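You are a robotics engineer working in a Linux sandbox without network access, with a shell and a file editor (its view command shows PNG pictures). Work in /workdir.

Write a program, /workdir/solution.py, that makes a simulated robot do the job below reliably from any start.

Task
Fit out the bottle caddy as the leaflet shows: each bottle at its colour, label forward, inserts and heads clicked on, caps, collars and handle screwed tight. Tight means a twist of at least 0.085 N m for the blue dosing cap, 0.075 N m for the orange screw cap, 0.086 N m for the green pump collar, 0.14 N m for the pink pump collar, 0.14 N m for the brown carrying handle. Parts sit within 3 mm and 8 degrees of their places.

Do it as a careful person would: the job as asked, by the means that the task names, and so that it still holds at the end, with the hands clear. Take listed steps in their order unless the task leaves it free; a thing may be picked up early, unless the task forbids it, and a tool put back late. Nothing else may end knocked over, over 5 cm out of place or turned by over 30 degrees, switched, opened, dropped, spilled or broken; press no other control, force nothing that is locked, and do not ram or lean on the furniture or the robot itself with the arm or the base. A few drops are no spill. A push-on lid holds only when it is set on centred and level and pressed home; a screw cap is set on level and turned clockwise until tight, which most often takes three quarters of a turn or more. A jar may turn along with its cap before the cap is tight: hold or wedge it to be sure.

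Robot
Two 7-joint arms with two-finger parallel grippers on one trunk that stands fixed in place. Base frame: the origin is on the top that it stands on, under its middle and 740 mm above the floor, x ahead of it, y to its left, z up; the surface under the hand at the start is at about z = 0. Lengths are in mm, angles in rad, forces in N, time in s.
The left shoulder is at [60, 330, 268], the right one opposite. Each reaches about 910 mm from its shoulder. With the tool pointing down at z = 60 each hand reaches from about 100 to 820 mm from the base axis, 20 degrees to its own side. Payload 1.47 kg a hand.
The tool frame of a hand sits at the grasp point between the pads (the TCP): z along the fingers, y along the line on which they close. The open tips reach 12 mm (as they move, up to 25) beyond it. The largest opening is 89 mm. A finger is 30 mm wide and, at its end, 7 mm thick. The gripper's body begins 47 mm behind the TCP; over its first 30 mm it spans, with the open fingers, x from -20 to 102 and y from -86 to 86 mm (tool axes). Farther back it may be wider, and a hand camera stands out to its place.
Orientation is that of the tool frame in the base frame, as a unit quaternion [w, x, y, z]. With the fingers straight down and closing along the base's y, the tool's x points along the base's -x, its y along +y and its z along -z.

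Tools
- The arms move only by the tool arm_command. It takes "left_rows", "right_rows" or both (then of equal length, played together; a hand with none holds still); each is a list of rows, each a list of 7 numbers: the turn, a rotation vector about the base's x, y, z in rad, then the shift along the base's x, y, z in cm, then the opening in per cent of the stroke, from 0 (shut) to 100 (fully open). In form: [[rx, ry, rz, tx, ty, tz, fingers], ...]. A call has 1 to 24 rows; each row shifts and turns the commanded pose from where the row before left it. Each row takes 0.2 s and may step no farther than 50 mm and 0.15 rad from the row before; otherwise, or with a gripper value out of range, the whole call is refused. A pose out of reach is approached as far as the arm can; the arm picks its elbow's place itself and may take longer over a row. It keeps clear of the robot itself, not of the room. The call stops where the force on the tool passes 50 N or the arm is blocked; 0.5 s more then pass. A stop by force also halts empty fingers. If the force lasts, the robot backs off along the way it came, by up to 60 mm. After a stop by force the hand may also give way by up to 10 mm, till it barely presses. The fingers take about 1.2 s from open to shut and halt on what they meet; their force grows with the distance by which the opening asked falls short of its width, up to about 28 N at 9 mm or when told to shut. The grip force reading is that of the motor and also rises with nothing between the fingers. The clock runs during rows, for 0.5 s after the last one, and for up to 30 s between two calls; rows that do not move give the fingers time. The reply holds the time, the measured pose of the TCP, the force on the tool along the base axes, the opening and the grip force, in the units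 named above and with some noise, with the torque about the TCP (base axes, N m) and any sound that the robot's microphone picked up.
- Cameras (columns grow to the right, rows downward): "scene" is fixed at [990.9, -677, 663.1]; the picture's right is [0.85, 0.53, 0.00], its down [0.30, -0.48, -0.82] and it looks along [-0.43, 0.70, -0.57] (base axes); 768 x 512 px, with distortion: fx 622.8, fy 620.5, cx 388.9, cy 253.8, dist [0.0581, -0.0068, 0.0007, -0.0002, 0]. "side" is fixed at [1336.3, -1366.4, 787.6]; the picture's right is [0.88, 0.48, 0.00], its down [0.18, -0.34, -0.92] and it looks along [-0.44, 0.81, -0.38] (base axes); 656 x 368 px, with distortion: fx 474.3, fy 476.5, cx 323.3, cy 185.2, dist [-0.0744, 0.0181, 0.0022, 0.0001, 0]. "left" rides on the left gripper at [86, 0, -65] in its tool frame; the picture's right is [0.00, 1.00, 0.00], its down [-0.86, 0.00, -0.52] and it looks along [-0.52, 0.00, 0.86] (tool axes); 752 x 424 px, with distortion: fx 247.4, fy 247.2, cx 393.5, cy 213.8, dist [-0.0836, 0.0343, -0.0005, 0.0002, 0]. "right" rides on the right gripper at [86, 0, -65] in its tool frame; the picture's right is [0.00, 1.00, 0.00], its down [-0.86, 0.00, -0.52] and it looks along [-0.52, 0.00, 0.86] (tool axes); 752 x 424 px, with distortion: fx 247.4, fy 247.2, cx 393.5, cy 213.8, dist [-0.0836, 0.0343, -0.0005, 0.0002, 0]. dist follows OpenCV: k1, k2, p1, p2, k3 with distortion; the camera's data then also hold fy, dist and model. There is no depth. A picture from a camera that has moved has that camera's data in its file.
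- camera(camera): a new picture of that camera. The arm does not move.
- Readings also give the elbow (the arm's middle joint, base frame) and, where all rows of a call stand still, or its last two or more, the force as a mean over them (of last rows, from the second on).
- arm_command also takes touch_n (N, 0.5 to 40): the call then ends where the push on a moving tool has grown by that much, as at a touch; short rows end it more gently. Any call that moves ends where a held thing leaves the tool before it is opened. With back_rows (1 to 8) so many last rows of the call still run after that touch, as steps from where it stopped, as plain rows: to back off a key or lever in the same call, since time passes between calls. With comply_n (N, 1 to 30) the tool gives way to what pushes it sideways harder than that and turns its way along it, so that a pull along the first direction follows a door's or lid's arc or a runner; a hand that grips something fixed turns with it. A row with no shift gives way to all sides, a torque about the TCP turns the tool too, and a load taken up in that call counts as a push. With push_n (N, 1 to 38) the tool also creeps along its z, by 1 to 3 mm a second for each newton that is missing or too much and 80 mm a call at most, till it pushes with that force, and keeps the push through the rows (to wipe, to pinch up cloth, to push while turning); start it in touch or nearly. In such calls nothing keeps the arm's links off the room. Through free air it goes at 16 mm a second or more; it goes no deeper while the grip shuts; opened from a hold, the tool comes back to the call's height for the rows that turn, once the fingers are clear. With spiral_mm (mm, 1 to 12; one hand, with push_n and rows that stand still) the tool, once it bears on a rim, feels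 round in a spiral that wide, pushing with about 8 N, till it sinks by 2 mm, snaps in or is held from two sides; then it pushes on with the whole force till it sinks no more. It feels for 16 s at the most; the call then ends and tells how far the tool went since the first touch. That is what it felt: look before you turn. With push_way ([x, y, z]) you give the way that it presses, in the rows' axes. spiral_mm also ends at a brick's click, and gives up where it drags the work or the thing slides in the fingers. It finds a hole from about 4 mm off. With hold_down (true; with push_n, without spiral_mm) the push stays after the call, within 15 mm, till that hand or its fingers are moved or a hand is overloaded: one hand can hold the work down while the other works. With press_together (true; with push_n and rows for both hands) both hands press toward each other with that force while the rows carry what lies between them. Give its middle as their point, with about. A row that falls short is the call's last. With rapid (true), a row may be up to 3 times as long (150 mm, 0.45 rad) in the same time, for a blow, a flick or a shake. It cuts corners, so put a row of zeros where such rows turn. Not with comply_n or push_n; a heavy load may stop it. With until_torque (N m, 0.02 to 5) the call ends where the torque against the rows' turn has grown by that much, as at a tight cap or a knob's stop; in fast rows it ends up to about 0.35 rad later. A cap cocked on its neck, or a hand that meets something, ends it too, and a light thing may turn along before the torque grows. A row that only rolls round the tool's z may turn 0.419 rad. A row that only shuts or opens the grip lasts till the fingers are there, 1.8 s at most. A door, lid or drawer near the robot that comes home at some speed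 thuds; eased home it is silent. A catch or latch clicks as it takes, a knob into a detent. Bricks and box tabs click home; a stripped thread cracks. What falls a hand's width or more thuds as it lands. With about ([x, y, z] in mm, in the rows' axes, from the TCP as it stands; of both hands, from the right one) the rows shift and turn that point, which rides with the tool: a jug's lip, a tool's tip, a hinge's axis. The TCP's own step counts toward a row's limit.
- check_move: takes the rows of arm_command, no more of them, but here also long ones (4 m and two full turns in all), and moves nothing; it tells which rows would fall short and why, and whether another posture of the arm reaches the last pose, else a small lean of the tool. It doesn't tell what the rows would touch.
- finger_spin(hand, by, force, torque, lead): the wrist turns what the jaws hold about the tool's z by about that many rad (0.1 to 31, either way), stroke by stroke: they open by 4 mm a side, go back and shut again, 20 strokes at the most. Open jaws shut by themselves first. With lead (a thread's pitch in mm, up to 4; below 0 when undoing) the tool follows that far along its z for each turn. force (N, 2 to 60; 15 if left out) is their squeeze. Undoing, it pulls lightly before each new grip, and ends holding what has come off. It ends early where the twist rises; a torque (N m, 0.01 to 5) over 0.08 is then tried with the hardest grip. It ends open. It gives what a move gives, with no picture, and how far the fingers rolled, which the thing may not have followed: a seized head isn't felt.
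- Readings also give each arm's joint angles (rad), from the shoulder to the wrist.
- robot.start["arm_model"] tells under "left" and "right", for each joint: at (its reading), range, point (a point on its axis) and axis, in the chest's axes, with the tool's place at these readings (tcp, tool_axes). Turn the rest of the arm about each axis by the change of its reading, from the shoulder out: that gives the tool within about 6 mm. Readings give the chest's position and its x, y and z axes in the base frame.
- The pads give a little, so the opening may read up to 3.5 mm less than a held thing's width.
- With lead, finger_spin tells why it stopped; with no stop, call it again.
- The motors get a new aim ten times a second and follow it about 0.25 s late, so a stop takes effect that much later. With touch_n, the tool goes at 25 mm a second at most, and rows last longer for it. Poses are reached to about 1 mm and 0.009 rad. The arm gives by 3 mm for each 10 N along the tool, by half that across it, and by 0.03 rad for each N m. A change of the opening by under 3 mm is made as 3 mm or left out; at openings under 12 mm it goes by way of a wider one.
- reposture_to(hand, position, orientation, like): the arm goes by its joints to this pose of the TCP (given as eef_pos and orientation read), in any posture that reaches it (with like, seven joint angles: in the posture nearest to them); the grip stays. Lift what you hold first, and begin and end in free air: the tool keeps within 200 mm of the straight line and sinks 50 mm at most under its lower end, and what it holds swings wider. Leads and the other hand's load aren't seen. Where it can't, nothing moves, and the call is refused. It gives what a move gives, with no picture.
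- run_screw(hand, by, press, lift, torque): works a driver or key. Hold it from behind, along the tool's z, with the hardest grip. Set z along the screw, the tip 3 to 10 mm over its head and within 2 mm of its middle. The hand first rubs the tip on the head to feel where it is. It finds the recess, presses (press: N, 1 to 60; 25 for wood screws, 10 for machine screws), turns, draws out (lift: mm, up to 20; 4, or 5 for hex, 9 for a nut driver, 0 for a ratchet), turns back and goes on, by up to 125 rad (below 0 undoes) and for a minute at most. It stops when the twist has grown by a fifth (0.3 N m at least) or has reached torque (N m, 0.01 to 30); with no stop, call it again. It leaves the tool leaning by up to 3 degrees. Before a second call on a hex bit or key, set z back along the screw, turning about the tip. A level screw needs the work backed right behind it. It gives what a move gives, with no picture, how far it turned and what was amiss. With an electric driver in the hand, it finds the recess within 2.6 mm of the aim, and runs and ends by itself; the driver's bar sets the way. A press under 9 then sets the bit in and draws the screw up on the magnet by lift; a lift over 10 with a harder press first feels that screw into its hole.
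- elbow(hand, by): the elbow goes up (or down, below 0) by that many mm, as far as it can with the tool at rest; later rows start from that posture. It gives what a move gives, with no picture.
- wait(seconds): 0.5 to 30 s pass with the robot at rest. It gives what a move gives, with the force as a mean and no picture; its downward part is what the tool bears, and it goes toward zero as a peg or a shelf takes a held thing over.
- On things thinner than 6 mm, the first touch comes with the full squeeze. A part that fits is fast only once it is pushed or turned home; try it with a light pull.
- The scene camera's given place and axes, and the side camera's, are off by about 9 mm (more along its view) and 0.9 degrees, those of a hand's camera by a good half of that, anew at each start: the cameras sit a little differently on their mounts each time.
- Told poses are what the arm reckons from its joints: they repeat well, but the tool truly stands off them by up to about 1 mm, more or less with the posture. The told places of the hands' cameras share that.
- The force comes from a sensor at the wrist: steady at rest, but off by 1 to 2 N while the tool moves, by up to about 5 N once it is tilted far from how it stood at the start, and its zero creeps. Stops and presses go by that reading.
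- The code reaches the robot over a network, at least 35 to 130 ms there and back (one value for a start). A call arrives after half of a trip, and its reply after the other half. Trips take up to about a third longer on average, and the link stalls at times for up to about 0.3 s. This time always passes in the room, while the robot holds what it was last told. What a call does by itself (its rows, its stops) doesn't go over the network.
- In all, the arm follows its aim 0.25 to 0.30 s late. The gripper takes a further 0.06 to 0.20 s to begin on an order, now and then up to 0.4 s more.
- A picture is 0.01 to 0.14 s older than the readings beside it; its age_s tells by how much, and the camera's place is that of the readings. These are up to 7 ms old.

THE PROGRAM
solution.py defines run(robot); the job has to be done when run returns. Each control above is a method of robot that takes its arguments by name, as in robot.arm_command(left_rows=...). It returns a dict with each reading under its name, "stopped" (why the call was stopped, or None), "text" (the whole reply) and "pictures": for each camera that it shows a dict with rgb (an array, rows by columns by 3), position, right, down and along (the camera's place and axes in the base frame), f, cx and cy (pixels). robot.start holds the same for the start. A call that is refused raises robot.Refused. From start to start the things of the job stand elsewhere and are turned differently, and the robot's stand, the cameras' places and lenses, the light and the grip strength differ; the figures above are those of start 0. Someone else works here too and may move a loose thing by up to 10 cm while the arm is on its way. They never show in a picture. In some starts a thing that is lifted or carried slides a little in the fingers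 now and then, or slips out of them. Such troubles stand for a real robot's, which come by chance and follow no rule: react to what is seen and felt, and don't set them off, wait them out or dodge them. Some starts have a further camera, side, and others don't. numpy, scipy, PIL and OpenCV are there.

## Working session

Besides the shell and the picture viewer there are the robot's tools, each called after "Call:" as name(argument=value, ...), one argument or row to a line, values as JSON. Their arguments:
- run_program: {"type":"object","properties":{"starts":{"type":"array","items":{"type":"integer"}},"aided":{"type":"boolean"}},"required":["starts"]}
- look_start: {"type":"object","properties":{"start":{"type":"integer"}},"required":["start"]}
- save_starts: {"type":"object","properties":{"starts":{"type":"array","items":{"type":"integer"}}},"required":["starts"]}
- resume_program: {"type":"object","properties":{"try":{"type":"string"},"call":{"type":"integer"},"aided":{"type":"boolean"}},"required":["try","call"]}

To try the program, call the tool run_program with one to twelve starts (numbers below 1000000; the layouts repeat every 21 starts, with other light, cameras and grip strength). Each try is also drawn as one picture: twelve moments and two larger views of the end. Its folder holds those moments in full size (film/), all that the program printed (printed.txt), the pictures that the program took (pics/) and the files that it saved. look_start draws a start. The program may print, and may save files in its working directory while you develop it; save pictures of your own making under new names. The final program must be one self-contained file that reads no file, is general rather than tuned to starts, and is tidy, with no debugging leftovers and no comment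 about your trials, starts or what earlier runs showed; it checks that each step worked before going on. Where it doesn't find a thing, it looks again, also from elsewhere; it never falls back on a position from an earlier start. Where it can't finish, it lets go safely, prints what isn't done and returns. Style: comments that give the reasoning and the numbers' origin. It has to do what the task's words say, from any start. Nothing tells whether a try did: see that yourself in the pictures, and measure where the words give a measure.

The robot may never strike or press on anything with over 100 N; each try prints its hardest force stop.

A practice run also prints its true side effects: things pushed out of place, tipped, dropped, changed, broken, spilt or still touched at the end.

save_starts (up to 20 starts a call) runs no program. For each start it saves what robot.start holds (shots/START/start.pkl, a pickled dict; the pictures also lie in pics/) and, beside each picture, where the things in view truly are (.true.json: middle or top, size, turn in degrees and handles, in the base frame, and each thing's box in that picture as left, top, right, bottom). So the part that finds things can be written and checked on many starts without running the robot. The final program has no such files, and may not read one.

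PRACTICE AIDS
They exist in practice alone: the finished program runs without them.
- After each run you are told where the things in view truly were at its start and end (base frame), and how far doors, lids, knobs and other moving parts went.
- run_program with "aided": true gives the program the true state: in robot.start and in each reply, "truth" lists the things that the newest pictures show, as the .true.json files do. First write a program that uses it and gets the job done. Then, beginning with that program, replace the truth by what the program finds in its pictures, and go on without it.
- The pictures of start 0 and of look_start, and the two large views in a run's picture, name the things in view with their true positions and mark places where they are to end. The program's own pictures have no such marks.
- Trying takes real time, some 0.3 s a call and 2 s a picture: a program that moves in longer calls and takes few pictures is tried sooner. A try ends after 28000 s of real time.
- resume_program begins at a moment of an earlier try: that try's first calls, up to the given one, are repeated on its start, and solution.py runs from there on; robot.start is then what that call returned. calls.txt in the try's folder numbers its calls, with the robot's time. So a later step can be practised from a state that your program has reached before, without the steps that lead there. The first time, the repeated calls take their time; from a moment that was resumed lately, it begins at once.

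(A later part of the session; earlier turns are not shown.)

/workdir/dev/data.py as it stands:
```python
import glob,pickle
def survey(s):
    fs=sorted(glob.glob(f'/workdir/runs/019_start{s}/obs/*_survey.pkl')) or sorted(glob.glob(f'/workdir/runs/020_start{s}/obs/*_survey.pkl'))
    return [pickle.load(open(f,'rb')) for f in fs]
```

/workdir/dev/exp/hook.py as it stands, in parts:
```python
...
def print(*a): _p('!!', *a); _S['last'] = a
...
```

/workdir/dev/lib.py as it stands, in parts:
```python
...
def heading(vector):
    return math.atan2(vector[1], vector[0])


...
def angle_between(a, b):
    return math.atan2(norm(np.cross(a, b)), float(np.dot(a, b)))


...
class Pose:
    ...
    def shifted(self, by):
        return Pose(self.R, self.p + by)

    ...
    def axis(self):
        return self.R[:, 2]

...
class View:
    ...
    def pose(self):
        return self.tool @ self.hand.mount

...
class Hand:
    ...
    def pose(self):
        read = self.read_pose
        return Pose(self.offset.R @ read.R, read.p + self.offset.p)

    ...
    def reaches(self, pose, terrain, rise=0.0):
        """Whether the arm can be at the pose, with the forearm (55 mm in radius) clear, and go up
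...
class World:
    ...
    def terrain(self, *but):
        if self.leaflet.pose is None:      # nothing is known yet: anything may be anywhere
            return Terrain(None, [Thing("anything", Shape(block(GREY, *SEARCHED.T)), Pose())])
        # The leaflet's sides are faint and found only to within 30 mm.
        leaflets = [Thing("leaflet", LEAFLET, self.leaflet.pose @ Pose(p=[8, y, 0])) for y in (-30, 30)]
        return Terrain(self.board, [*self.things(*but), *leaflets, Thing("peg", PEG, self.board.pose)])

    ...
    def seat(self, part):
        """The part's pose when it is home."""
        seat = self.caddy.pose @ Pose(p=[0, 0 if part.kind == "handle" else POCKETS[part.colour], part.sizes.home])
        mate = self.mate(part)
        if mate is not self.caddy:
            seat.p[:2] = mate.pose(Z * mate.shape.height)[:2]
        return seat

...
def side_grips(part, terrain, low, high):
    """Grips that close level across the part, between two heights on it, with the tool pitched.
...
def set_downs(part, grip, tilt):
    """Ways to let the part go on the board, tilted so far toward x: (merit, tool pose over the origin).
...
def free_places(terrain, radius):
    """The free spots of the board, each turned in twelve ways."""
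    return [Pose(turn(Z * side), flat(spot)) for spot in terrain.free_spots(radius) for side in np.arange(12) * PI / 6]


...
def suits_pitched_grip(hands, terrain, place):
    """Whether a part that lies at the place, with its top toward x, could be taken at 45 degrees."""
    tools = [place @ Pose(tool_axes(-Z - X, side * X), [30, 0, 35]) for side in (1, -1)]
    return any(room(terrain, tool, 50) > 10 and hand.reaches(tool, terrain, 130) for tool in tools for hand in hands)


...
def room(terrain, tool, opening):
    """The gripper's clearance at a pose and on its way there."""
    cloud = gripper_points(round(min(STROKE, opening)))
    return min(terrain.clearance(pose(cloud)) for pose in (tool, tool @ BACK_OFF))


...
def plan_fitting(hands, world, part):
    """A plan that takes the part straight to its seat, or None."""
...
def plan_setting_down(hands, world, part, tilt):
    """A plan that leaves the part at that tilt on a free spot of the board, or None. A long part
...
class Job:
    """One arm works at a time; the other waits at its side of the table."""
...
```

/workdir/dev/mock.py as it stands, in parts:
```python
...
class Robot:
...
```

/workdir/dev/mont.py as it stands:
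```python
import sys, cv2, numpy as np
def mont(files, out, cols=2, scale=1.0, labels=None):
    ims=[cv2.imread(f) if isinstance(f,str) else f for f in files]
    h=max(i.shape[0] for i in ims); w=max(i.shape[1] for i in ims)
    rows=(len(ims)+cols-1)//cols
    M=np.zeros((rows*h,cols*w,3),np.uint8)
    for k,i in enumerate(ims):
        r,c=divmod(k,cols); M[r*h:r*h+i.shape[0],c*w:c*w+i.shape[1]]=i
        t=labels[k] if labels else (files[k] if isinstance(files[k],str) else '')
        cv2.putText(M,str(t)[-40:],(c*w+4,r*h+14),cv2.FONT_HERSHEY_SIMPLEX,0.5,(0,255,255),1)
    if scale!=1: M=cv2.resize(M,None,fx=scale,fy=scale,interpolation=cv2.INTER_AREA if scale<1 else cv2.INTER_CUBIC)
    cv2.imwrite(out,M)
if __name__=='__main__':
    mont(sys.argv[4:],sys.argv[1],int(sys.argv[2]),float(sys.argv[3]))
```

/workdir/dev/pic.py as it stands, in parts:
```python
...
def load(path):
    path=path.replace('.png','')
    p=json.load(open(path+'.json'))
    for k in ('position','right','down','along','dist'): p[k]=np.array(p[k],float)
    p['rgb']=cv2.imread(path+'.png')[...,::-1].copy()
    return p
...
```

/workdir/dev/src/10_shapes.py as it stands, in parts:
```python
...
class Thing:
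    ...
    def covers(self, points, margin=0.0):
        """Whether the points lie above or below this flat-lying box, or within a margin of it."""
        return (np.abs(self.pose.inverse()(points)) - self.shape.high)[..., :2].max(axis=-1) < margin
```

View /tmp/a.png

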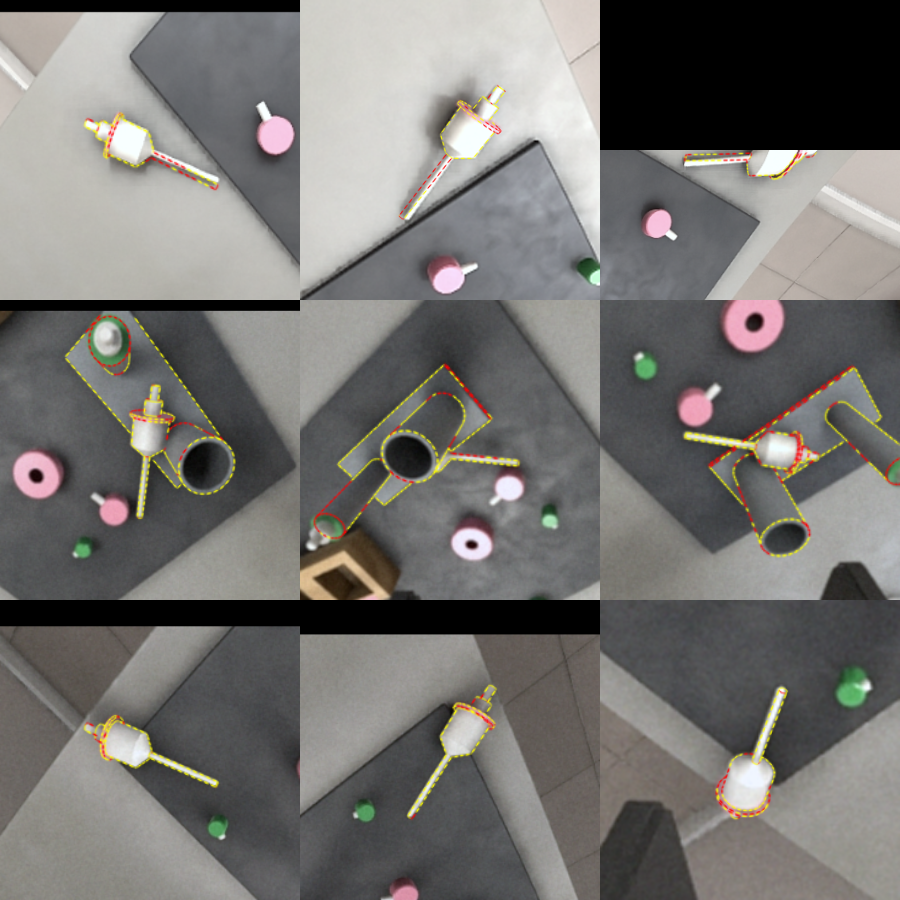

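```bash
cd /workdir; cat dev/src/30_arm.py
```

```text
# ---------------------------------------------------------------------------------------------
# Arms
# ---------------------------------------------------------------------------------------------

STROKE = 88.7            # the opening that reads at 100 per cent
ROW_MM, ROW_RAD = 45.0, 0.14    # just under what a row may step
# Lowest and highest joint angles used. Joint 1: below 0.2 the shoulder's housing swings forward
# to where the leaflet stands. Joint 4: short of a stretched arm. Joint 6: short of the straight
# wrist, where it would flip. Joint 7 ends at 3.05, and there the arm would swing its elbow instead.
SAFE_JOINTS = np.array([[0.2, -1.3, -2.9, 0.4, -2.4, 0.0, -2.9],
                        [2.8, 1.2, 2.9, 3.1, 2.4, 2.8, 2.9]])
# The table stands in a corner: the arm would meet the back wall with its elbow at x = -120, the
# left wall (y = 630) with it at y = 510, and the shelf on the right 60 mm farther out than that.
ELBOW_LOW, ELBOW_HIGH, WALL = np.array([-95, -530]), np.array([1000, 470]), 600.0
SPARE = 0.15             # what plans keep off those bounds, which leaves room for corrections
LEAST_ROOM = 4.0         # the least clearance between the gripper and other things
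CRUISE = 205.0           # a height of the TCP at which the tips pass over the standing handle
# The camera's told place and axes (right, down, along) in the tool frame.
NOMINAL_MOUNT = Pose(np.column_stack([Y, unit([-0.856, 0, -0.517]), unit([-0.517, 0, 0.856])]),
                     [86.3, 0, -65.0])


def tip_reach(opening):
    """How far the tips stand beyond the TCP: they swing on 55 mm links, from 12 to 25 mm."""
    return math.sqrt(55.0 ** 2 - (opening / 2 - 8.9) ** 2) - 30.0


class Link:
    """Passes calls to the robot and keeps the newest readings."""

    def __init__(self, robot):
        self.robot = robot
        self.readings = dict(robot.start)

    def call(self, name, **arguments):
        try:
            reply = getattr(self.robot, name)(**arguments)
        except self.robot.Refused as refusal:
            raise Refusal(f"{name} was refused: {refusal}") from refusal
        self.readings.update(reply)
        return reply


class Kinematics:
    """One arm's joints as told in arm_model, to judge reach and to place the wrist."""

    def __init__(self, start, name):
        model = start["arm_model"][name]
        chest = Pose(np.array(start["chest axes"]).T, start["chest position"])
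        self.at = np.array(model["at"])
        self.points = chest(model["point"])
        self.axes = np.array(model["axis"]) @ chest.R.T
        self.axes /= np.linalg.norm(self.axes, axis=1, keepdims=True)
        self.tool = chest @ Pose(turn(rotvec(np.array(model["tool_axes"]).T)), model["tcp"])

    def forward(self, joints):
        """The tool's pose, and each joint's point and axis."""
        turns = turn(self.axes * (joints - self.at)[:, None])
        chain, points, axes = Pose(), [], []
        for point, axis, R in zip(self.points, self.axes, turns):
            points.append(chain.R @ point + chain.p)
            axes.append(chain.R @ axis)
            chain = chain @ Pose(R, point - R @ point)
        return chain @ self.tool, np.array(points), np.array(axes)

    def margin(self, joints, elbow=None):
        """How far the arm is from its nearest bound; 100 mm of the elbow count as a radian."""
        elbow = (self.forward(joints)[1][3] if elbow is None else elbow)[:2]
        return np.r_[joints - SAFE_JOINTS[0], SAFE_JOINTS[1] - joints, (elbow - ELBOW_LOW) / 100, (ELBOW_HIGH - elbow) / 100].min()

    def solve(self, goal, joints, spare=0.0, free=np.ones(7)):
        """The joints that reach the goal with the least travel, which is how the arm itself
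        chooses. None unless they stay within their safe ranges with that much to spare."""
        joints = np.array(joints, float)
        for _ in range(20):
            tool, points, axes = self.forward(joints)
            error = np.r_[(goal.p - tool.p) / 300, rotvec(goal.R @ tool.R.T)]
            if norm(error) < 4e-3:
                return joints if self.margin(joints, points[3]) > spare else None
            jacobian = np.vstack([np.cross(axes, tool.p - points).T / 300, axes.T]) * free
            step = jacobian.T @ np.linalg.solve(jacobian @ jacobian.T + 1e-4 * np.eye(6), error)
            joints += step * min(1.0, 0.4 / max(np.abs(step).max(), 1e-9))
        return None

    def trace(self, poses, joints, spare=0.0):
        """The joints along a path, as far as it can be followed safely and without a joint whirling."""
        track, spare = [joints], min(spare, self.margin(joints) - 0.02)
        for pose in poses:
            joints = self.solve(pose, track[-1], spare)
            if joints is None or np.abs(joints - track[-1]).max() > 0.45:
                break
            track.append(joints)
        return track[1:]


class Hand:
    """One arm with its gripper and camera."""

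    def __init__(self, link, name):
        self.link, self.name = link, name
        self.side = 1 if name == "left" else -1
        self.arm = Kinematics(link.robot.start, name)
        self.shoulder = self.arm.points[0]
        self.mount = NOMINAL_MOUNT     # until it is calibrated
        self.balance = np.ones(3)      # the camera's white balance
        self.offset = Pose()           # pose by the camera's data less pose as read
        self.asked = STROKE            # opening last asked for
        self.load, self.hold = None, None    # the part in the fingers, and its pose in the tool frame
        self.load_seen = None          # its shape as the camera saw it right after gripping
        self.span = 0.0                # what the fingers must open to, to pass the part
        self.parked = False
        self.note_offset(link.robot.start["pictures"][name])
        self.aim = self.pose           # the commanded pose, which rows go on from

    # Readings

    def reading(self, what):
        return np.array(self.link.readings[f"{self.name}_{what}"], float)

    @property
    def read_pose(self):
        w, x, y, z = self.reading("orientation")
        return Pose(Rotation.from_quat([x, y, z, w]).as_matrix(), self.reading("eef_pos"))

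    @property
    def pose(self):
        read = self.read_pose
        return Pose(self.offset.R @ read.R, read.p + self.offset.p)

    @property
    def opening(self):
        return float(self.reading("opening"))

    @property
    def force(self):
        return self.reading("force")

    @property
    def joints(self):
        return self.reading("joint angles")

    @property
    def twist(self):
        """The torque with which something resists a clockwise turn, seen from above."""
        return float(self.reading("torque")[2])

    def note_offset(self, picture):
        """Readings and camera data differ by a steady half millimetre; the camera's frame is used."""
        axes = np.column_stack([picture["right"], picture["down"], picture["along"]])
        tool = Pose(turn(rotvec(axes)), picture["position"]) @ NOMINAL_MOUNT.inverse()
        read = self.read_pose
        self.offset = Pose(tool.R @ read.R.T, tool.p - read.p)
        return tool

    def look(self):
        self.rest(1)     # a picture may be 0.14 s old, and the arm comes to rest late
        picture = self.link.call("camera", camera=self.name)["pictures"][self.name]
        return View(picture, self, self.note_offset(picture))

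    # Paths

    def roll(self, pose):
        """The camera's side, measured from straight away from the shoulder: about joint 7's angle."""
        upright = swing(pose.axis, -Z) @ pose.R
        return wrap(heading(upright[:, 0]) - heading(pose.p - self.shoulder))

    def line(self, start, goal, step=ROW_MM, start_roll=None):
        """Poses from start to goal, rolling the way that stays within the wrist's range."""
        first = self.roll(start)
        if start_roll is not None:
            first = start_roll + wrap(first - start_roll)
        last = self.roll(goal)
        if abs(wrap(last - first)) < 0.3:
            last = first + wrap(last - first)
        leans = [rotvec(swing(-Z, pose.axis)) for pose in (start, goal)]
        count = max(1, math.ceil(norm(goal.p - start.p) / step),
                    math.ceil(angle_between(start.R[:, 0], goal.R[:, 0]) / ROW_RAD))
        while True:
            poses = []
            for share in np.arange(1, count + 1) / count:
                p = start.p + share * (goal.p - start.p)
                side = first + share * (last - first) + heading(p - self.shoulder)
                poses.append(Pose(turn(leans[0] + share * (leans[1] - leans[0])) @ pointing_down(side), p))
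            worst = max(norm(rotvec(b.R @ a.R.T)) for a, b in zip([start] + poses, poses))
            if worst <= ROW_RAD + 1e-6:
                return poses
            count = max(count + 1, math.ceil(count * worst / ROW_RAD))

    def path(self, goals, step=ROW_MM):
        poses, roll = [self.aim], self.side * self.joints[6]
        for goal in goals:
            poses += self.line(poses[-1], goal, step, roll)
            roll = self.roll(goal)
        return poses[1:]

    def postures(self, pose, spare=SPARE):
        """Elbow-up joint angles for a pose, for a few turns of the shoulder, the least twisted first."""
        inward = -self.side * heading(pose.p - self.shoulder)
        for first in max(inward, 0.6) + np.array([0, 0.3, -0.2, 0.6, 0.9]):
            seed = [first, 0.1, inward - first, 1.8, 0.0, 1.1, self.side * self.roll(pose)]
            joints = self.arm.solve(pose, seed, spare, free=np.arange(7) > 0)
            if joints is not None:
                yield joints

    def reaches(self, pose, terrain, rise=0.0):
        """Whether the arm can be at the pose, with the forearm (55 mm in radius) clear, and go up
        from there by that much. Failing takes long, so it is remembered for all poses close by."""
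        key = (self.name, *np.rint(pose.p / 20), *np.rint(pose.R.ravel() * 10), round(rise / 40))
        upward = [pose.shifted(Z * z) for z in np.linspace(0, rise, 2 + int(rise / 40))[1:]]
        for joints in self.postures(pose) if key not in terrain.unreachable and norm(pose.p - self.shoulder) < 910 else ():
            points = self.arm.forward(joints)[1]
            forearm = np.linspace(points[3], points[5], 8)[:, None] + 55 * np.array([X, -X, Y, -Y, -Z])
            if terrain.rise(forearm.reshape(-1, 3), 10) < 0 and len(self.arm.trace(upward, joints, SPARE)) == len(upward):
                return True
        terrain.unreachable.add(key)
        return False

    def cleared(self, pose, terrain):
        """The pose drawn off the wall, and raised until hand and load are 20 mm clear of everything."""
        pose = pose.shifted(Y * min(0.0, WALL - pose(self.cloud())[:, 1].max()))
        return pose.shifted(Z * max(0.0, terrain.rise(pose(self.cloud()), 20)))

    def vantage(self, pose, terrain):
        """The pose, raised clear of the things and, if need be, drawn toward the middle of the
        arm's range (450 mm from the shoulder); or None."""
        radial = flat(pose.p - self.shoulder)
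        for shift in range(0, 200, 30):
            drawn = self.cleared(pose.shifted(unit(radial) * math.copysign(shift, 450 - norm(radial))), terrain)
            if self.reaches(drawn, terrain, 100):
                return drawn
        return None

    def effort(self, pose):
        """Ranks poses: it is easiest with the wrist (250 mm up the tool) 430 mm from the shoulder,
        rolled to the middle of its range, and not straightened by fingers that point outward."""
        reach = flat(pose(-250 * Z) - self.shoulder)
        return ((norm(reach) - 430) / 110) ** 2 + (self.roll(pose) / 1.8) ** 2 + 10 * max(0.0, unit(reach) @ pose.axis) ** 2

    def cloud(self):
        """Points all over the gripper and its load, in the tool frame."""
        points = gripper_points(round(max(self.asked, self.opening)))
        return points if self.load is None else np.vstack([points, self.hold(self.load.shape.points)])

    def route(self, goal, terrain):
        """Poses from above the tool to above the goal: one arch, 20 mm clear of all that is known.
        A load is kept that low so that it cannot fall far; an empty hand passes over everything."""
        poses = [self.aim, *self.path([goal], 30)]
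        radial = [flat(pose.p - self.shoulder) for pose in poses]      # it swings round the shoulder
        poses = [self.cleared(pose.shifted(unit(way) * radius - way), terrain) for pose, way, radius in
                 zip(poses, radial, np.linspace(norm(radial[0]), norm(radial[-1]), len(poses)))]
        heights = np.array([pose.p[2] for pose in poses])
        if self.load is None and norm(flat(goal.p - self.aim.p)) > 150:
            heights[2:-2] = np.maximum(heights[2:-2], CRUISE)
        heights[1:-1] = ndimage.maximum_filter1d(heights, 3)[1:-1]     # the arm cuts corners by a row
        heights = np.minimum(np.maximum.accumulate(heights), np.maximum.accumulate(heights[::-1])[::-1])
        return [pose.at_height(height) for pose, height in zip(poses, heights)]

    # Motion

    def play(self, poses, **options):
        """Runs through the poses, one a row. Tells whether a touch or twist that was asked for in
        the options has ended the run; anything else that ends it is trouble."""
        self.parked = False
        for first in range(0, len(poses), 24):
            # The robot rounds each row's shift to 0.1 mm, so the remainders are carried over.
            batch = [Pose(pose.R, self.aim.p + np.round(pose.p - self.aim.p, 1)) for pose in poses[first:first + 24]]
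            rows = [[*rotvec(b.R @ a.R.T), *((b.p - a.p) / 10), min(100.0, self.asked / STROKE * 100)]
                    for a, b in zip([self.aim] + batch, batch)]
            reply = self.link.call("arm_command", **options,
                                   **{f"{self.name}_rows": [[float(v) for v in row] for row in rows]})
            problem = reply["stopped"] or ("out of reach" if "out of reach" in reply["text"] else None)
            self.aim = self.pose if problem else batch[-1]
            if self.load is not None and self.opening < 3:
                raise Trouble(f"the {self.load.name} has slipped out of the fingers")
            if problem and not (options and "asked" in problem):
                raise Trouble(f"the {self.name} arm stopped: {problem}")
            if problem:
                return True
        return False

    def move(self, *goals, step=ROW_MM):
        """A move through free air."""
        self.play(self.path(goals, step))
        # The tool sticks within half a millimetre of its aim, either way, so averaging the
        # readings finds the aim again after a stop has left it uncertain.
        pose, goal = self.pose, self.aim
        short = norm(pose.p - goal.p) > 4 or norm(rotvec(pose.R @ goal.R.T)) > 0.04
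        share = 1.0 if short else 0.25
        self.aim = goal.turned(share * rotvec(pose.R @ goal.R.T)).shifted(share * (pose.p - goal.p))
        if short:
            raise Trouble(f"the {self.name} arm fell short of its aim")

    def feel(self, goal, force, step):
        """Goes toward the goal until the push has grown by that force, and tells whether it has.
        The arm stops a row late, and each millimetre more presses with 2 N."""
        return self.play(self.path([goal], step), touch_n=force)

    def approach(self, goal):
        """A move among things, which ends if anything is met."""
        if self.feel(goal, 6, 15):
            raise Trouble(f"the {self.name} hand has met something on its way")

    def rest(self, rows=3):
        self.play([self.aim] * rows)

    def grip(self, opening):
        self.asked = float(np.clip(opening, 0.0, STROKE))
        self.play([self.aim])

    def reposture(self, pose, joints):
        """Goes to the pose by the joints, in the posture nearest to these."""
        told = Pose(self.offset.R.T @ pose.R, pose.p - self.offset.p)
        x, y, z, w = Rotation.from_matrix(told.R).as_quat().tolist()
        reply = self.link.call("reposture_to", hand=self.name, position=told.p.tolist(),
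                               orientation=[w, x, y, z], like=joints.tolist())
        self.aim = self.pose
        if reply["stopped"]:
            raise Trouble(f"the {self.name} arm stopped: {reply['stopped']}")

    def can_follow(self, *goals, twisted=True):
        """Whether rows can take the arm safely through the goals, if need be into a twisted posture."""
        poses = self.path(goals)
        track = self.arm.trace(poses, self.joints)
        return len(track) == len(poses) and (twisted or abs(track[-1][2]) < 1.5)

    def travel(self, goal, terrain, *onward):
        """Up, over and down to the goal, or to as near above it as is clear."""
        route = self.route(goal, terrain)
        if route[0].p[2] > self.aim.p[2] + 1:
            self.move(route[0], step=20)
        for attempt in range(5):
            if self.can_follow(*route[1:], *onward, twisted=attempt > 0):
                return self.move(*route[1:])
            with contextlib.suppress(Refusal):
                self.swing_to(route, onward, terrain, attempt)
            route = self.route(goal, terrain)
        raise Trouble(f"the {self.name} arm has no safe posture for a move")

    def swing_to(self, route, onward, terrain, skip):
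        """Left to itself the elbow drifts, and on this route a joint would leave its safe range. So
        the arm goes by its joints, from as far along as need be and high enough to be clear, into a
        posture from which the rest works. It does not land exactly: skip passes over those tried."""
        for lift in (20, 60, 100, 150):
            raised = [pose.shifted(lift * Z) for pose in route]
            way_in = self.path(raised)
            way_out = [pose for a, b in itertools.pairwise([*onward[::-1], route[-1], raised[-1]]) for pose in self.line(a, b)]
            ahead = self.arm.trace(way_in, self.joints, -0.05)
            tracks = [self.arm.trace(way_out, joints) for joints in self.postures([route[-1], *onward][-1], 0.03)]
            tracks = sorted((track for track in tracks if len(track) == len(way_out)),
                            key=lambda track: -min(0.2, *map(self.arm.margin, track)))
            for k in range(math.ceil(lift / ROW_MM) - 1, len(ahead), 3) if tracks else ():
                joints = tracks[skip % len(tracks)][-1]
                between = np.linspace(ahead[k], joints, 25)
                if all(self.arm.margin(state) > -0.05 and norm(self.cleared(tool, terrain).p - tool.p) < 5
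                       for state in between for tool in self.arm.forward(state)[:1]):
                    self.move(*way_in[:k + 1])
                    return self.reposture(raised[-1], joints)

    def line_up(self, goal, point):
        """Comes down to the goal until a point of the tool is within 0.3 mm of its place there,
        sideways. The joints stick, so a correction only takes as part of a longer move."""
        for _ in range(4):
            self.play(self.path([goal.shifted(3 * Z)], 10) + [goal.shifted(z * Z) for z in (3, 2, 1, 0)])
            error = flat(self.pose(point) - goal(point))
            if norm(error) < 0.3:
                break
            self.aim = self.aim.shifted(0.7 * error)

    def rolling(self, about, step, lead, terrain):
        """Up to a call's rows that turn the tool about an upright line and follow a thread's lead,
        as far as the wrist and the things around allow."""
        poses, joints = [], self.joints
        for angle in step * np.arange(1, 25):
            pose = self.aim.turned(Z * angle, about).shifted(Z * lead * angle / (2 * PI))
            joints = self.arm.solve(pose, joints)
            if (joints is None or self.side * joints[6] * np.sign(step) > SAFE_JOINTS[1, 6] - SPARE
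                    or terrain.clearance(pose(self.cloud())) < LEAST_ROOM):
                break
            poses.append(pose)
        return poses
```

```bash
cd /workdir; cat dev/src/26_parts.py; cat dev/off.py; cd dev; (python mock.py -v 9 2>&1 | tail -8 | cut -c1-900) & (python mock.py -v 15 2>&1 | tail -8| cut -c1-900); wait
```

```text
# For each kind of part: how high on it the finger tips go in a grip from above, and the stretch of
# it that is gripped from the side. Then three heights of its foot over the board, which follow from
# the parts' sizes: where it would catch on its seat's rim, below which it has entered, and home.
Kind = collections.namedtuple("Kind", "tips waist rim entered home")
KINDS = {"bottle": Kind(52, (40, 70), CADDY_TOP, 30, POCKET_FLOOR),
         "insert": Kind(11.5, (0, 10), NECK_TOP, 104, 100),
         "cap": Kind(8, (2, 27), 110, 104, 95.3),
         "pump": Kind(91.5, (88, 90), 44, 39, 20.5),
         "collar": Kind(3, (1, 17), 110.5, 105.5, 95),
         "head": Kind(3, (1, 17), 130.5, 131.5, 122),
         "handle": Kind(128, (70, 110), STUD_TOP, 47.8, 37)}
# The twists (N m) that the task calls tight.
TIGHT = {"blue cap": 0.085, "orange cap": 0.075, "green collar": 0.086, "pink collar": 0.14, "brown handle": 0.14}


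class Part(Thing):
    """A loose part. lying lists the tilts at which it may rest, in degrees."""

    def __init__(self, name, shape, colour, lying):
        super().__init__(name, shape)
        self.kind, self.colour, self.lying = name.split()[-1], colour, lying
        self.sizes = KINDS[self.kind]
        self.has_front = self.kind in ("bottle", "head")
        self.squat = bool(shape.height < 35)
        self.lift = {"pump": 150, "bottle": 130, "handle": 110}.get(self.kind, 70)     # from its seat to clear air
        self.last_place = None      # where it was last seen or held
        self.clicked = False        # whether it has been heard to snap home

    def refit(self, views, others, standing=True, reaches=(6, 4, 3, 2, 1.5, 1)):
        """Fits it from where it is thought to be, and returns its agreement. What is nearly upright
        on a broad foot stands flat; pumps and the handle may lean in their holders."""
        flat_foot = standing and self.kind not in ("pump", "handle") and self.pose.tilt < 0.14
        if flat_foot:
            self.pose = self.pose.turned(rotvec(swing(self.pose.axis, Z)), self.middle)
        lean = 0.002 if flat_foot else 0.1
        return fit(self, views, others, [5, 5, 1.5 if standing else 4, lean, lean, 0.2 if self.has_front else 0.002], reaches)

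    def attitudes(self, tilt):
        """Its attitudes at one tilt, so closely spaced that no point is over 4 mm from one of them."""
        if tilt % 180 == 0:
            sides = np.arange(0, PI / 2, PI / 12) if self.kind == "bottle" else [0.0]
        else:
            sides = np.linspace(0, 2 * PI, math.ceil(PI * self.shape.radius / 4), endpoint=False)
        return [turn(Z * side) @ turn(Y * math.radians(tilt)) for side in sides]

    def search(self, evidence, views, board, others, guesses=()):
        """Fits the guesses and the best candidates to the pictures, keeps the best of them and
        tells how well that fits. What has been lost may rest at any tilt, and on the caddy too."""
        lost = self.pose is None and self.last_place is not None
        tilts = {0, *self.lying, *range(30, (181 if self.squat else 91) * lost, 30)}
        raised = CADDY_TOP if lost else 6 * (self.kind == "pump")
        # A label or nozzle may face anywhere, so the body is found first.
        body = Thing(self.name, Shape(*self.shape.pieces[:-1]) if self.has_front else self.shape)
        candidates = [candidate for tilt in tilts for candidate in evidence.candidates(body.shape, self.attitudes(tilt), board, raised, 3)]
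        best = max((score for score, _ in candidates), default=0)
        results = []
        for body.pose in [*guesses, *(pose for score, pose in candidates if score > 0.75 * best)]:
            near = best_views(views, body.middle, 8)
            fit(body, near, others, [6, 6, 3, 0.2, 0.2, 0.2], (8, 6, 4, 3))
            results.append((fit(body, near, others, [3, 3, 3, 0.2, 0.2, 0.2], (3, 2, 1.5, 1)), body.pose))
        if not results:
            return 0.0
        found = max(results, key=lambda result: result[0])[1]
        # A squat part has much the same outline from both ends, and a bottle at all turns.
        near, ends = best_views(views, found(body.shape.middle), 8), []
        variants = [found.turned(PI * found.R[:, 0], found(body.shape.middle))] * self.squat
        for body.pose in [found, *variants, *[found.spun(PI / 6), found.spun(-PI / 6)] * (self.kind == "bottle")]:
            fit(body, near, others, [3, 3, 3, 0.2, 0.2, 0.2], (4, 3, 2))
            self.pose = body.pose
            self.find_front(near, others)
            score = fit(self, near, others, [3, 3, 3, 0.2, 0.2, 0.2], (3, 2, 1.5, 1))
            ends.append((support(self, near, others) * (1 + 0.1 * self.pose.axis[2]), score, self.pose))
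        _, score, self.pose = max(ends, key=lambda end: end[0])
        return score

    def find_front(self, views, others, trust=0.0):
        """Turns a bottle or a head about its axis so that the pictures show its label's or nozzle's
        colour and edges. Its present turn gets the trust as a head start; tells if it has lost."""
        if not self.has_front:
            return False
        piece = self.shape.pieces[-1]
        mark = Thing("mark", self.shape.with_edges(piece.edges))
        inner = piece.corners.mean(axis=0) + 0.6 * (piece.corners - piece.corners.mean(axis=0))
        angles = np.linspace(0, 2 * PI, 4 if self.kind == "bottle" else 48, endpoint=False)
        scores = trust * (angles == 0)
        for k, angle in enumerate(angles):
            mark.pose = self.pose.spun(angle)
            scores[k] += support(mark, views, others) / 100
            for view in views:
                pixels, inside = view.project(mark.pose(inner))
                inside &= view.cast(mark.pose(inner), [mark, *others])[1] == piece.colour
                fits = families(view.colours(pixels))
                # Each point counts for or against, so a side that no view shows wins if no other does.
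                scores[k] += (fits[:, piece.colour] * (1 - fits[:, self.colour]) - 0.4)[inside].sum() / len(inner)
        self.pose = self.pose.spun(angles[scores.argmax()])
        return scores.argmax() > 0


def best_views(views, point, count):
    """The nearest views that have the point in the picture."""
    seeing = [view for view in views if view.project(point)[1]]
    return sorted(seeing, key=lambda view: norm(view.pose.p - point))[:count]


def make_parts():
    """All parts, the large ones first: each one found is ruled out for those that follow."""
    small = (30, 60, 90)
    return {part.name: part for part in [
        Part("blue bottle", bottle_shape(BLUE, 25), BLUE, [90]),
        Part("green bottle", bottle_shape(GREEN, 17), GREEN, [90]),
        Part("orange bottle", bottle_shape(WARM, 20), WARM, [90]),
        Part("pink bottle", bottle_shape(PINK, 29), PINK, [90]),
        Part("brown handle", HANDLE, WARM, [85]),
        Part("blue cap", cap_shape(BLUE, 36.7, 31), BLUE, [90]),
        Part("orange cap", cap_shape(WARM, 31.7, 28), WARM, [90]),
        Part("pink collar", collar_shape(PINK, 40.8), PINK, small),
        Part("green collar", collar_shape(GREEN, 28.8), GREEN, small),
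        Part("pink pump", pump_shape(PINK, 29), PINK, [80]),
        Part("green pump", pump_shape(GREEN, 17), GREEN, [85]),
        Part("pink head", head_shape(PINK, 26, 12), PINK, small),
        Part("green head", head_shape(GREEN, 16, 3), GREEN, small),
        Part("blue insert", insert_shape(BLUE, 25, 21, 15.6, 13.5, 10), BLUE, small),
        Part("orange insert", insert_shape(WARM, 20, 18, 11.4, 9, 4), WARM, small)]}
"""offline helpers: views from saved pictures"""
import sys; sys.path.insert(0,'/workdir/dev')
import subprocess
from lib import *
import lib, pickle, glob, time
from data import survey
from truth import truth
from mont import mont
np.set_printoptions(precision=2,suppress=True,linewidth=200)
class FakeHand:
    def __init__(s,name): s.name=name; s.mount=NOMINAL_MOUNT; s.balance=np.ones(3); s.opening=88.7; s.load=None; s.side=1 if name=='left' else -1
def mkview(p,hands):
    h=hands[p['cam']]; h.opening=float(p['st'][h.name+'_opening'])
    axes=np.column_stack([p['right'],p['down'],p['along']])
    tool=Pose(turn(rotvec(axes)),p['position'])@NOMINAL_MOUNT.inverse()
    return View(p,h,tool)
def load_views(s):
    hands={n:FakeHand(n) for n in('left','right')}
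    return hands,[mkview(p,hands) for p in survey(s)]
def draw(view,things,box=None,s=4,reach=1.5,gain=1.0):
    im=np.clip(view.rgb*view.hand.balance*gain,0,255).astype(np.uint8)[...,::-1]
    if box is None: box=(0,0,752,424)
    l,t,r,b=box; pad=400
    im=cv2.copyMakeBorder(im,pad,pad,pad,pad,cv2.BORDER_CONSTANT)[t+pad:b+pad,l+pad:r+pad]
    im=cv2.resize(im,None,fx=s,fy=s,interpolation=cv2.INTER_CUBIC)
    for th in things:
        e=Edges(view,th,[o for o in things if o is not th],reach)
        if not len(e.points): continue
        d=e.local[:,3:6]@th.pose.R.T*e.local[:,12:13]*0.3
        A=(view.project(e.points-d)[0]-[l,t]+.5)*s; B=(view.project(e.points+d)[0]-[l,t]+.5)*s
        for a,b_,c,o in zip(A,B,e.clarity,e.offset):
            col=(0,255,255) if c>0.4 and abs(o)<1 else (0,0,255)
            cv2.line(im,tuple((a*16).astype(int)),tuple((b_*16).astype(int)),col,1,cv2.LINE_AA,4)
    return im
def around(view,thing,others=(),size=240,margin=1.25):
    px,ok=view.project(thing.pose(thing.shape.corners)); c=(px.min(0)+px.max(0))/2; r=int(max(np.ptp(px,axis=0))*margin/2)+3
    r=min(r,300); c=np.clip(c,[-90,-90],[840,510]).astype(int)
    return cv2.resize(draw(view,[thing,*others],(c[0]-r,c[1]-r,c[0]+r,c[1]+r),max(1,round(size/2/r))),(size,size))
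def calibrated(s):
    hands,views=load_views(s); m,b,c=pickle.load(open(f'/tmp/cal{s}.pkl','rb'))
    for n,h in hands.items(): h.mount,h.balance=m[n]
    return hands,views,Thing('board',BOARD,b),Thing('caddy',CADDY,c)
NAMES={'blue bottle':'blue bottle','green bottle':'green bottle','orange bottle':'orange bottle','pink bottle':'pink bottle','brown handle':'brown carrying handle','blue cap':'blue dosing cap','orange cap':'orange screw cap','pink collar':'pink pump collar','green collar':'green pump collar','pink pump':'thick foam pump','green pump':'thin spray pump','pink head':'pink foam head','green head':'green spray head','blue insert':'pale blue pour spout','orange insert':'pale orange dropper plug'}
def boxmid(p): return p.pose((p.shape.low+p.shape.high)/2)
def save_world(path,w,hands):
    pickle.dump(({t.name:t.pose for t in (w.board,w.caddy,w.stand,w.leaflet,*w.parts.values())},None,{n:(h.mount,h.balance) for n,h in hands.items()}),open(path,'wb'))
def world_of(s):
    hands,views=load_views(s); P,cl,m=pickle.load(open(f'/workdir/dev/cache/w{s}.pkl','rb')); w=World()
    for t in (w.board,w.caddy,w.stand,w.leaflet,*w.parts.values()): t.pose=P[t.name]
    for n,h in hands.items(): h.mount,h.balance=m[n]
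    return w,hands,views
  File "/workdir/dev/lib.py", line 2127, in do
    raise Trouble(f"the {part.name} could not be fitted")
lib.Trouble: the pink pump could not be fitted
blue bottle: the right arm has no safe posture for a move
pink pump: no way was found to grip the pink pump
pink pump: no way was found to grip the pink pump
FAIL Trouble('the pink pump could not be fitted')
15 t975 cpu35 21 199 838 j1 0.20 j7 2.77  green bottle t0 r tool0>0 w44 room20; orange bottle t0 r tool0>0 w44 room20; pink bottle t0 r tool0>0 w44 room20; blue bottle t90 r tool55>35 w45 room20; blue bottle t90 r tool55>35 w45 room20; blue bottle t0 r tool0>0 w44 room20; orange insert t0 l tool0>0 w11 room20; blue insert t35 r tool0>11 w30 room10; blue insert t0 r tool0>0 w15 room20; blue cap t0 r tool0>0 w36 room20; orange cap t0 r tool0>0 w31 room20; green pump t0 l tool0>0 w13 room6; pink head t0 l tool20>20 w26 room10; green head t0 l tool0>0 w16 room20
    ~~~~~~~^^^^^^^^^^^^^^^^^^^^^^^^^^^^^^^^^^^^^^^^^^^^^^^^^^^^^^^^^^^^^^^^^^^^^^^^^^^^^^^^^^^
  File "/workdir/dev/lib.py", line 2127, in do
    raise Trouble(f"the {part.name} could not be fitted")
lib.Trouble: the pink pump could not be fitted
pink pump: the pink pump did not come to rest where it can be gripped
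pink pump: the pink pump did not come to rest where it can be gripped
FAIL Trouble('the pink pump could not be fitted')
9 t1062 cpu60 17 225 946 j1 0.16 j7 2.72  blue bottle t0 r tool0>0 w44 room20; green bottle t0 r tool0>0 w44 room20; orange bottle t0 r tool0>0 w44 room20; pink bottle t0 r tool0>0 w44 room20; blue insert t0 r tool0>0 w15 room20; orange insert t0 r tool0>0 w11 room20; blue cap t0 r tool0>0 w36 room20; orange cap t0 r tool0>0 w31 room20; green pump t1 l tool1>0 w13 room6; pink head t0 l tool0>0 w26 room20; pink head t0 l tool0>0 w26 room20; pink head t0 l tool0>0 w26 room20; pink head t0 l tool0>0 w26 room20; pink head t0 l tool0>0 w26 room20; pink head t0 l tool0>0 w26 room20; pink head t0 l tool0>0 w26 room20; pink head t0 l tool0>0 w26 room20
```

```bash
cd /workdir/dev; cat > t_pump.py <<'EOF'
import mock, lib
from off import *
def setup(n):
    rb=mock.Robot(n); job=lib.Job(rb); w=job.world
    P=pickle.load(open(f'/workdir/dev/cache/w{n}.pkl','rb'))[0]
    for th in (w.board,w.caddy,w.stand,w.leaflet,*w.parts.values()): th.pose=P[th.name]
    for p in w.parts.values():
        pts=p.pose(p.shape.corners); g=(pts[:,2]-8*w.board.covers(pts,0)).min()
        if g<4: p.pose=p.pose.shifted(-Z*g)
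    for k in ('bottle','insert','cap'):
        for p in w.parts.values():
            if p.kind==k: p.pose=w.seat(p); w.fitted.append(p)
    p=w.parts['green pump']; p.pose=w.seat(p); w.fitted.append(p)
    return job,w
if __name__=='__main__':
  for n in map(int,sys.argv[1:]):
    job,w=setup(n); p=w.parts['pink pump']; T=w.terrain(p)
    print(n,p.pose.p,p.pose.axis,'stand',w.stand.pose.p, 'board',w.board.pose.p)
    for nm,wa in (('fit',p.sizes.waist),('shift',(55,100))):
        G=side_grips(p,T,*wa); print(nm,len(G),'grips')
        good=[g for g in G if room(T,p.pose@g.tool,g.span+8)>=4]; print('  room',len(good), 'best room',max([room(T,p.pose@g.tool,g.span+8) for g in G],default=None))
        good=[g for g in good if any(h.reaches(p.pose@g.tool,T,130) for h in job.hands)]; print('  reach',len(good))
        print('  setdown',sum(1 for g in good if list(set_downs(p,g,p.pose.tilt))))
    pl=free_places(T,p.shape.radius); print(len(pl),sum(suits_pitched_grip(job.hands,T,x) for x in pl))
    print(plan_fitting(job.hands,w,p) is not None, plan_setting_down(job.hands,w,p,p.pose.tilt) is not None)
EOF
python t_pump.py 9 15; sed -n '/def pump_shape/,/^def /p' src/10_shapes.py; grep -n "STAND\b\|STAND_SEATS" src/10_shapes.py; sed -n '/^STAND =/,/^$/p' src/10_shapes.py; sed -n '/def gripper_shape/,$p' src/10_shapes.py
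```

```text
9 [539.03 332.47   6.84] [0.92 0.37 0.11] stand [400.44 187.92   8.  ] board [489.34 -69.02  -0.  ]
fit 183 grips
  room 183 best room 20.0
  reach 48
  setdown 48
shift 761 grips
  room 761 best room 20.0
  reach 207
  setdown 207
36 19
False False
15 [471.11 352.52  20.25] [-0.73 -0.67  0.11] stand [400.39 287.05   8.  ] board [489.96  29.72  -0.  ]
fit 275 grips
  room 0 best room 0.0
  reach 0
  setdown 0
shift 1269 grips
  room 0 best room 0.0
  reach 0
  setdown 0
36 24
False False
def pump_shape(colour, bore):
    return Shape(lathe(WHITE, (4.5, 0), (4.5, 58)),
                 lathe(WHITE, (7, 58), (bore - 1, 66), (bore - 1, 88)),
                 lathe(colour, (bore + 5, 88), (bore + 5, 90)),
                 lathe(WHITE, (13, 90), (13, 100)),
                 lathe(WHITE, (6, 100), (6, 110)))


def head_shape(colour, diameter, spout):
158:STAND_SEATS = {GREEN: (0, -42.5, 8), PINK: (0, 42.5, 8)}
159:STAND = Shape(block(GREY, (-28, 28), (-70, 70), (0, 4)),
160:              *[Piece(np.vstack([ring(width, 4), ring(width, 94)]) + flat(STAND_SEATS[colour]), GREY)
STAND = Shape(block(GREY, (-28, 28), (-70, 70), (0, 4)),
              *[Piece(np.vstack([ring(width, 4), ring(width, 94)]) + flat(STAND_SEATS[colour]), GREY)
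                for colour, width in ((GREEN, 21), (PINK, 34))])
# The leaflet is an A3 sheet that leans back at 60 degrees; its origin is the middle of its foot.
LEAFLET = Shape(Piece([(x - 148.5 * up, y, 257 * up + 1) for x in (-2, 0) for y in (-210, 210) for up in (0, 1)], WHITE))
BOARD_TOP = 8.0
BOARD = Shape(block(GREY, (-159.3, 159.3), (-389, 389), (0, BOARD_TOP)))
PEG = Shape(block(GREY, (80, 90), (90, 100), (0, 24)))     # room for the handle's peg, in the board's frame

def gripper_shape(opening):
    """The gripper in its tool frame at an opening (in whole mm), as the cameras show it."""
    half, tip = opening / 2, tip_reach(opening)
    elbow_y, elbow_z = np.interp(opening, [0, 44, 89], [49, 67, 86]), np.interp(opening, [0, 44, 89], [-40, -50, -66])
    pieces = [block(GREY, (-20, 30), (-52, 52), (-62, -47)), block(GREY, (-38, 38), (-52, 52), (-150, -62)),
              block(GREY, (-58, -35), (-16, 16), (-118, -78))]
    for side in (-1, 1):
        link = [(half + 5, tip - 40), (half + 15, tip - 39), (elbow_y, elbow_z), (elbow_y, elbow_z - 12), (30, -70), (20, -47)]
        pieces += [block(GREY, (-15, 15), (side * half, side * (half + 7)), (tip - 10, tip)),
                   block(GREY, (-15, 15), (side * half, side * (half + 10)), (tip - 41, tip - 9)),
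                   Piece([(x, side * y, z) for x in (-19, 19) for y, z in link], GREY)]
    return Shape(*pieces)


@functools.cache
def gripper_points(opening):
    """Points all over the gripper, its camera and the wrist, to judge clearances by."""
    shape = Shape(*gripper_shape(opening).pieces, block(GREY, (66, 114), (-16, 16), (-104, -56)),
                  block(GREY, (30, 70), (-16, 16), (-135, -85)), lathe(GREY, (84, -260), (84, -150)))
    inside = shape.lattice(9)
    return np.vstack([shape.corners, shape.edges[::2, :3], inside[shape.distance(inside) > -9]])


class Thing:
    """A shape at a pose."""

    def __init__(self, name, shape, pose=None):
        self.name, self.shape, self.pose = name, shape, pose

    @property
    def middle(self):
        return self.pose(self.shape.middle)

    def distance(self, points):
        return self.shape.distance(self.pose.inverse()(points))

    def covers(self, points, margin=0.0):
        """Whether the points lie above or below this flat-lying box, or within a margin of it."""
        return (np.abs(self.pose.inverse()(points)) - self.shape.high)[..., :2].max(axis=-1) < margin
```

```bash
cd /workdir/dev; cat > a_.py <<'EOF'
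from t_pump import *
job,w=setup(9); p=w.parts['pink pump']; T=w.terrain(p)
G=side_grips(p,T,55,100)
G.sort(key=lambda g:-g.merit)
import collections
c=collections.Counter()
for k,g in enumerate(G):
    tool=p.pose@g.tool
    r=[h.name[0] for h in job.hands if h.reaches(tool,T,130)]
    c[(round(np.degrees(angle_between(tool.axis,-Z))*np.sign(-tool.axis@p.pose.axis)), int(np.sign(tool.R[:,0]@p.pose.axis)), ''.join(r))]+=1
for k in sorted(c): print(k,c[k])
places=[x for x in free_places(T,p.shape.radius) if suits_pitched_grip(job.hands,T,x)]
print([(x.p[:2].round().tolist(),round(np.degrees(heading(x.R[:,0])))) for x in places])
ob=lib.best_end
def be(hand,terrain,tools,opening,rise):
    r=ob(hand,terrain,tools,opening,rise); print(hand.name,len(tools),max(room(terrain,t,opening) for t in tools),round(np.degrees(angle_between(tools[0].axis,-Z))),r is not None, end='; '); return r
lib.best_end=be
print(plan_setting_down(job.hands,w,p,p.pose.tilt))
EOF
python a_.py | cut -c1-1500
```

```text
(-30, -1, '') 42
(-30, 1, '') 33
(-30, 1, 'l') 9
(-15, -1, '') 58
(-15, 1, 'l') 58
(0, -1, '') 77
(0, 1, 'l') 77
(15, -1, '') 64
(15, 1, 'l') 64
(27, -1, '') 46
(27, 1, '') 46
(35, -1, '') 39
(35, 1, '') 39
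(42, -1, '') 35
(42, 1, '') 7
(49, -1, '') 34
(55, -1, '') 33
[([568.0, -409.0], 60), ([568.0, -409.0], 90), ([568.0, -409.0], 120), ([568.0, -409.0], -150), ([568.0, -409.0], -120), ([508.0, -409.0], 30), ([508.0, -409.0], 60), ([508.0, -409.0], 90), ([508.0, -409.0], 120), ([508.0, -409.0], -150), ([508.0, -409.0], -120), ([448.0, -409.0], 0), ([448.0, -409.0], 30), ([448.0, -409.0], 60), ([448.0, -409.0], 90), ([448.0, -409.0], 120), ([448.0, -409.0], -150), ([448.0, -409.0], -120), ([448.0, -409.0], -90)]
left 19 20.0 0 False; left 19 20.0 0 False; left 19 20.0 0 False; left 19 20.0 0 False; left 19 20.0 0 False; left 19 20.0 15 False; left 19 20.0 15 False; left 19 20.0 0 False; left 19 20.0 0 False; left 19 20.0 0 False; left 19 20.0 0 False; left 19 20.0 0 False; left 19 20.0 0 False; left 19 20.0 0 False; left 19 20.0 0 False; left 19 20.0 0 False; left 19 20.0 0 False; left 19 20.0 0 False; left 19 20.0 15 False; left 19 20.0 15 False; left 19 20.0 0 False; left 19 20.0 0 False; left 19 20.0 15 False; left 19 20.0 15 False; left 19 20.0 0 False; left 19 20.0 15 False; left 19 20.0 0 False; left 19 20.0 15 False; left 19 20.0 0 False; left 19 20.0 15 False; left 19 20.0 15 False; left 19 20.0 15 False; left 19 20.0 0 False; left 19 20.0 0 False; left 19 20.0 15 False; left 19 20.0 15 False; left 19 20.0 0 False; left 19 20.0 15 False; left 19 20.0 15 False; left 19 20.0 0 False; left 19 20.0 15 False; left 19 20.0 0 False; left 19 20.0 15 False; left 19 20.0 0 False; left 19 20.0 0 False; left 19 20.0 15 False; left 19 20.0 15 False; left 19 20.0 0 False; left 19 20.0 15 False; left 19 20.0 0 False; left 19 20.0 15 False; left 19 20.0 0 False; left 19 20.0 0 False; left 19 20.0 15 False; left 19 20.0 15 False; left 19 20.0 15 False; left 19 20.0 0 False; left 19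 20.0 0 False; left 19 20.0 0 False; left 19 20.0 15 False; None
```

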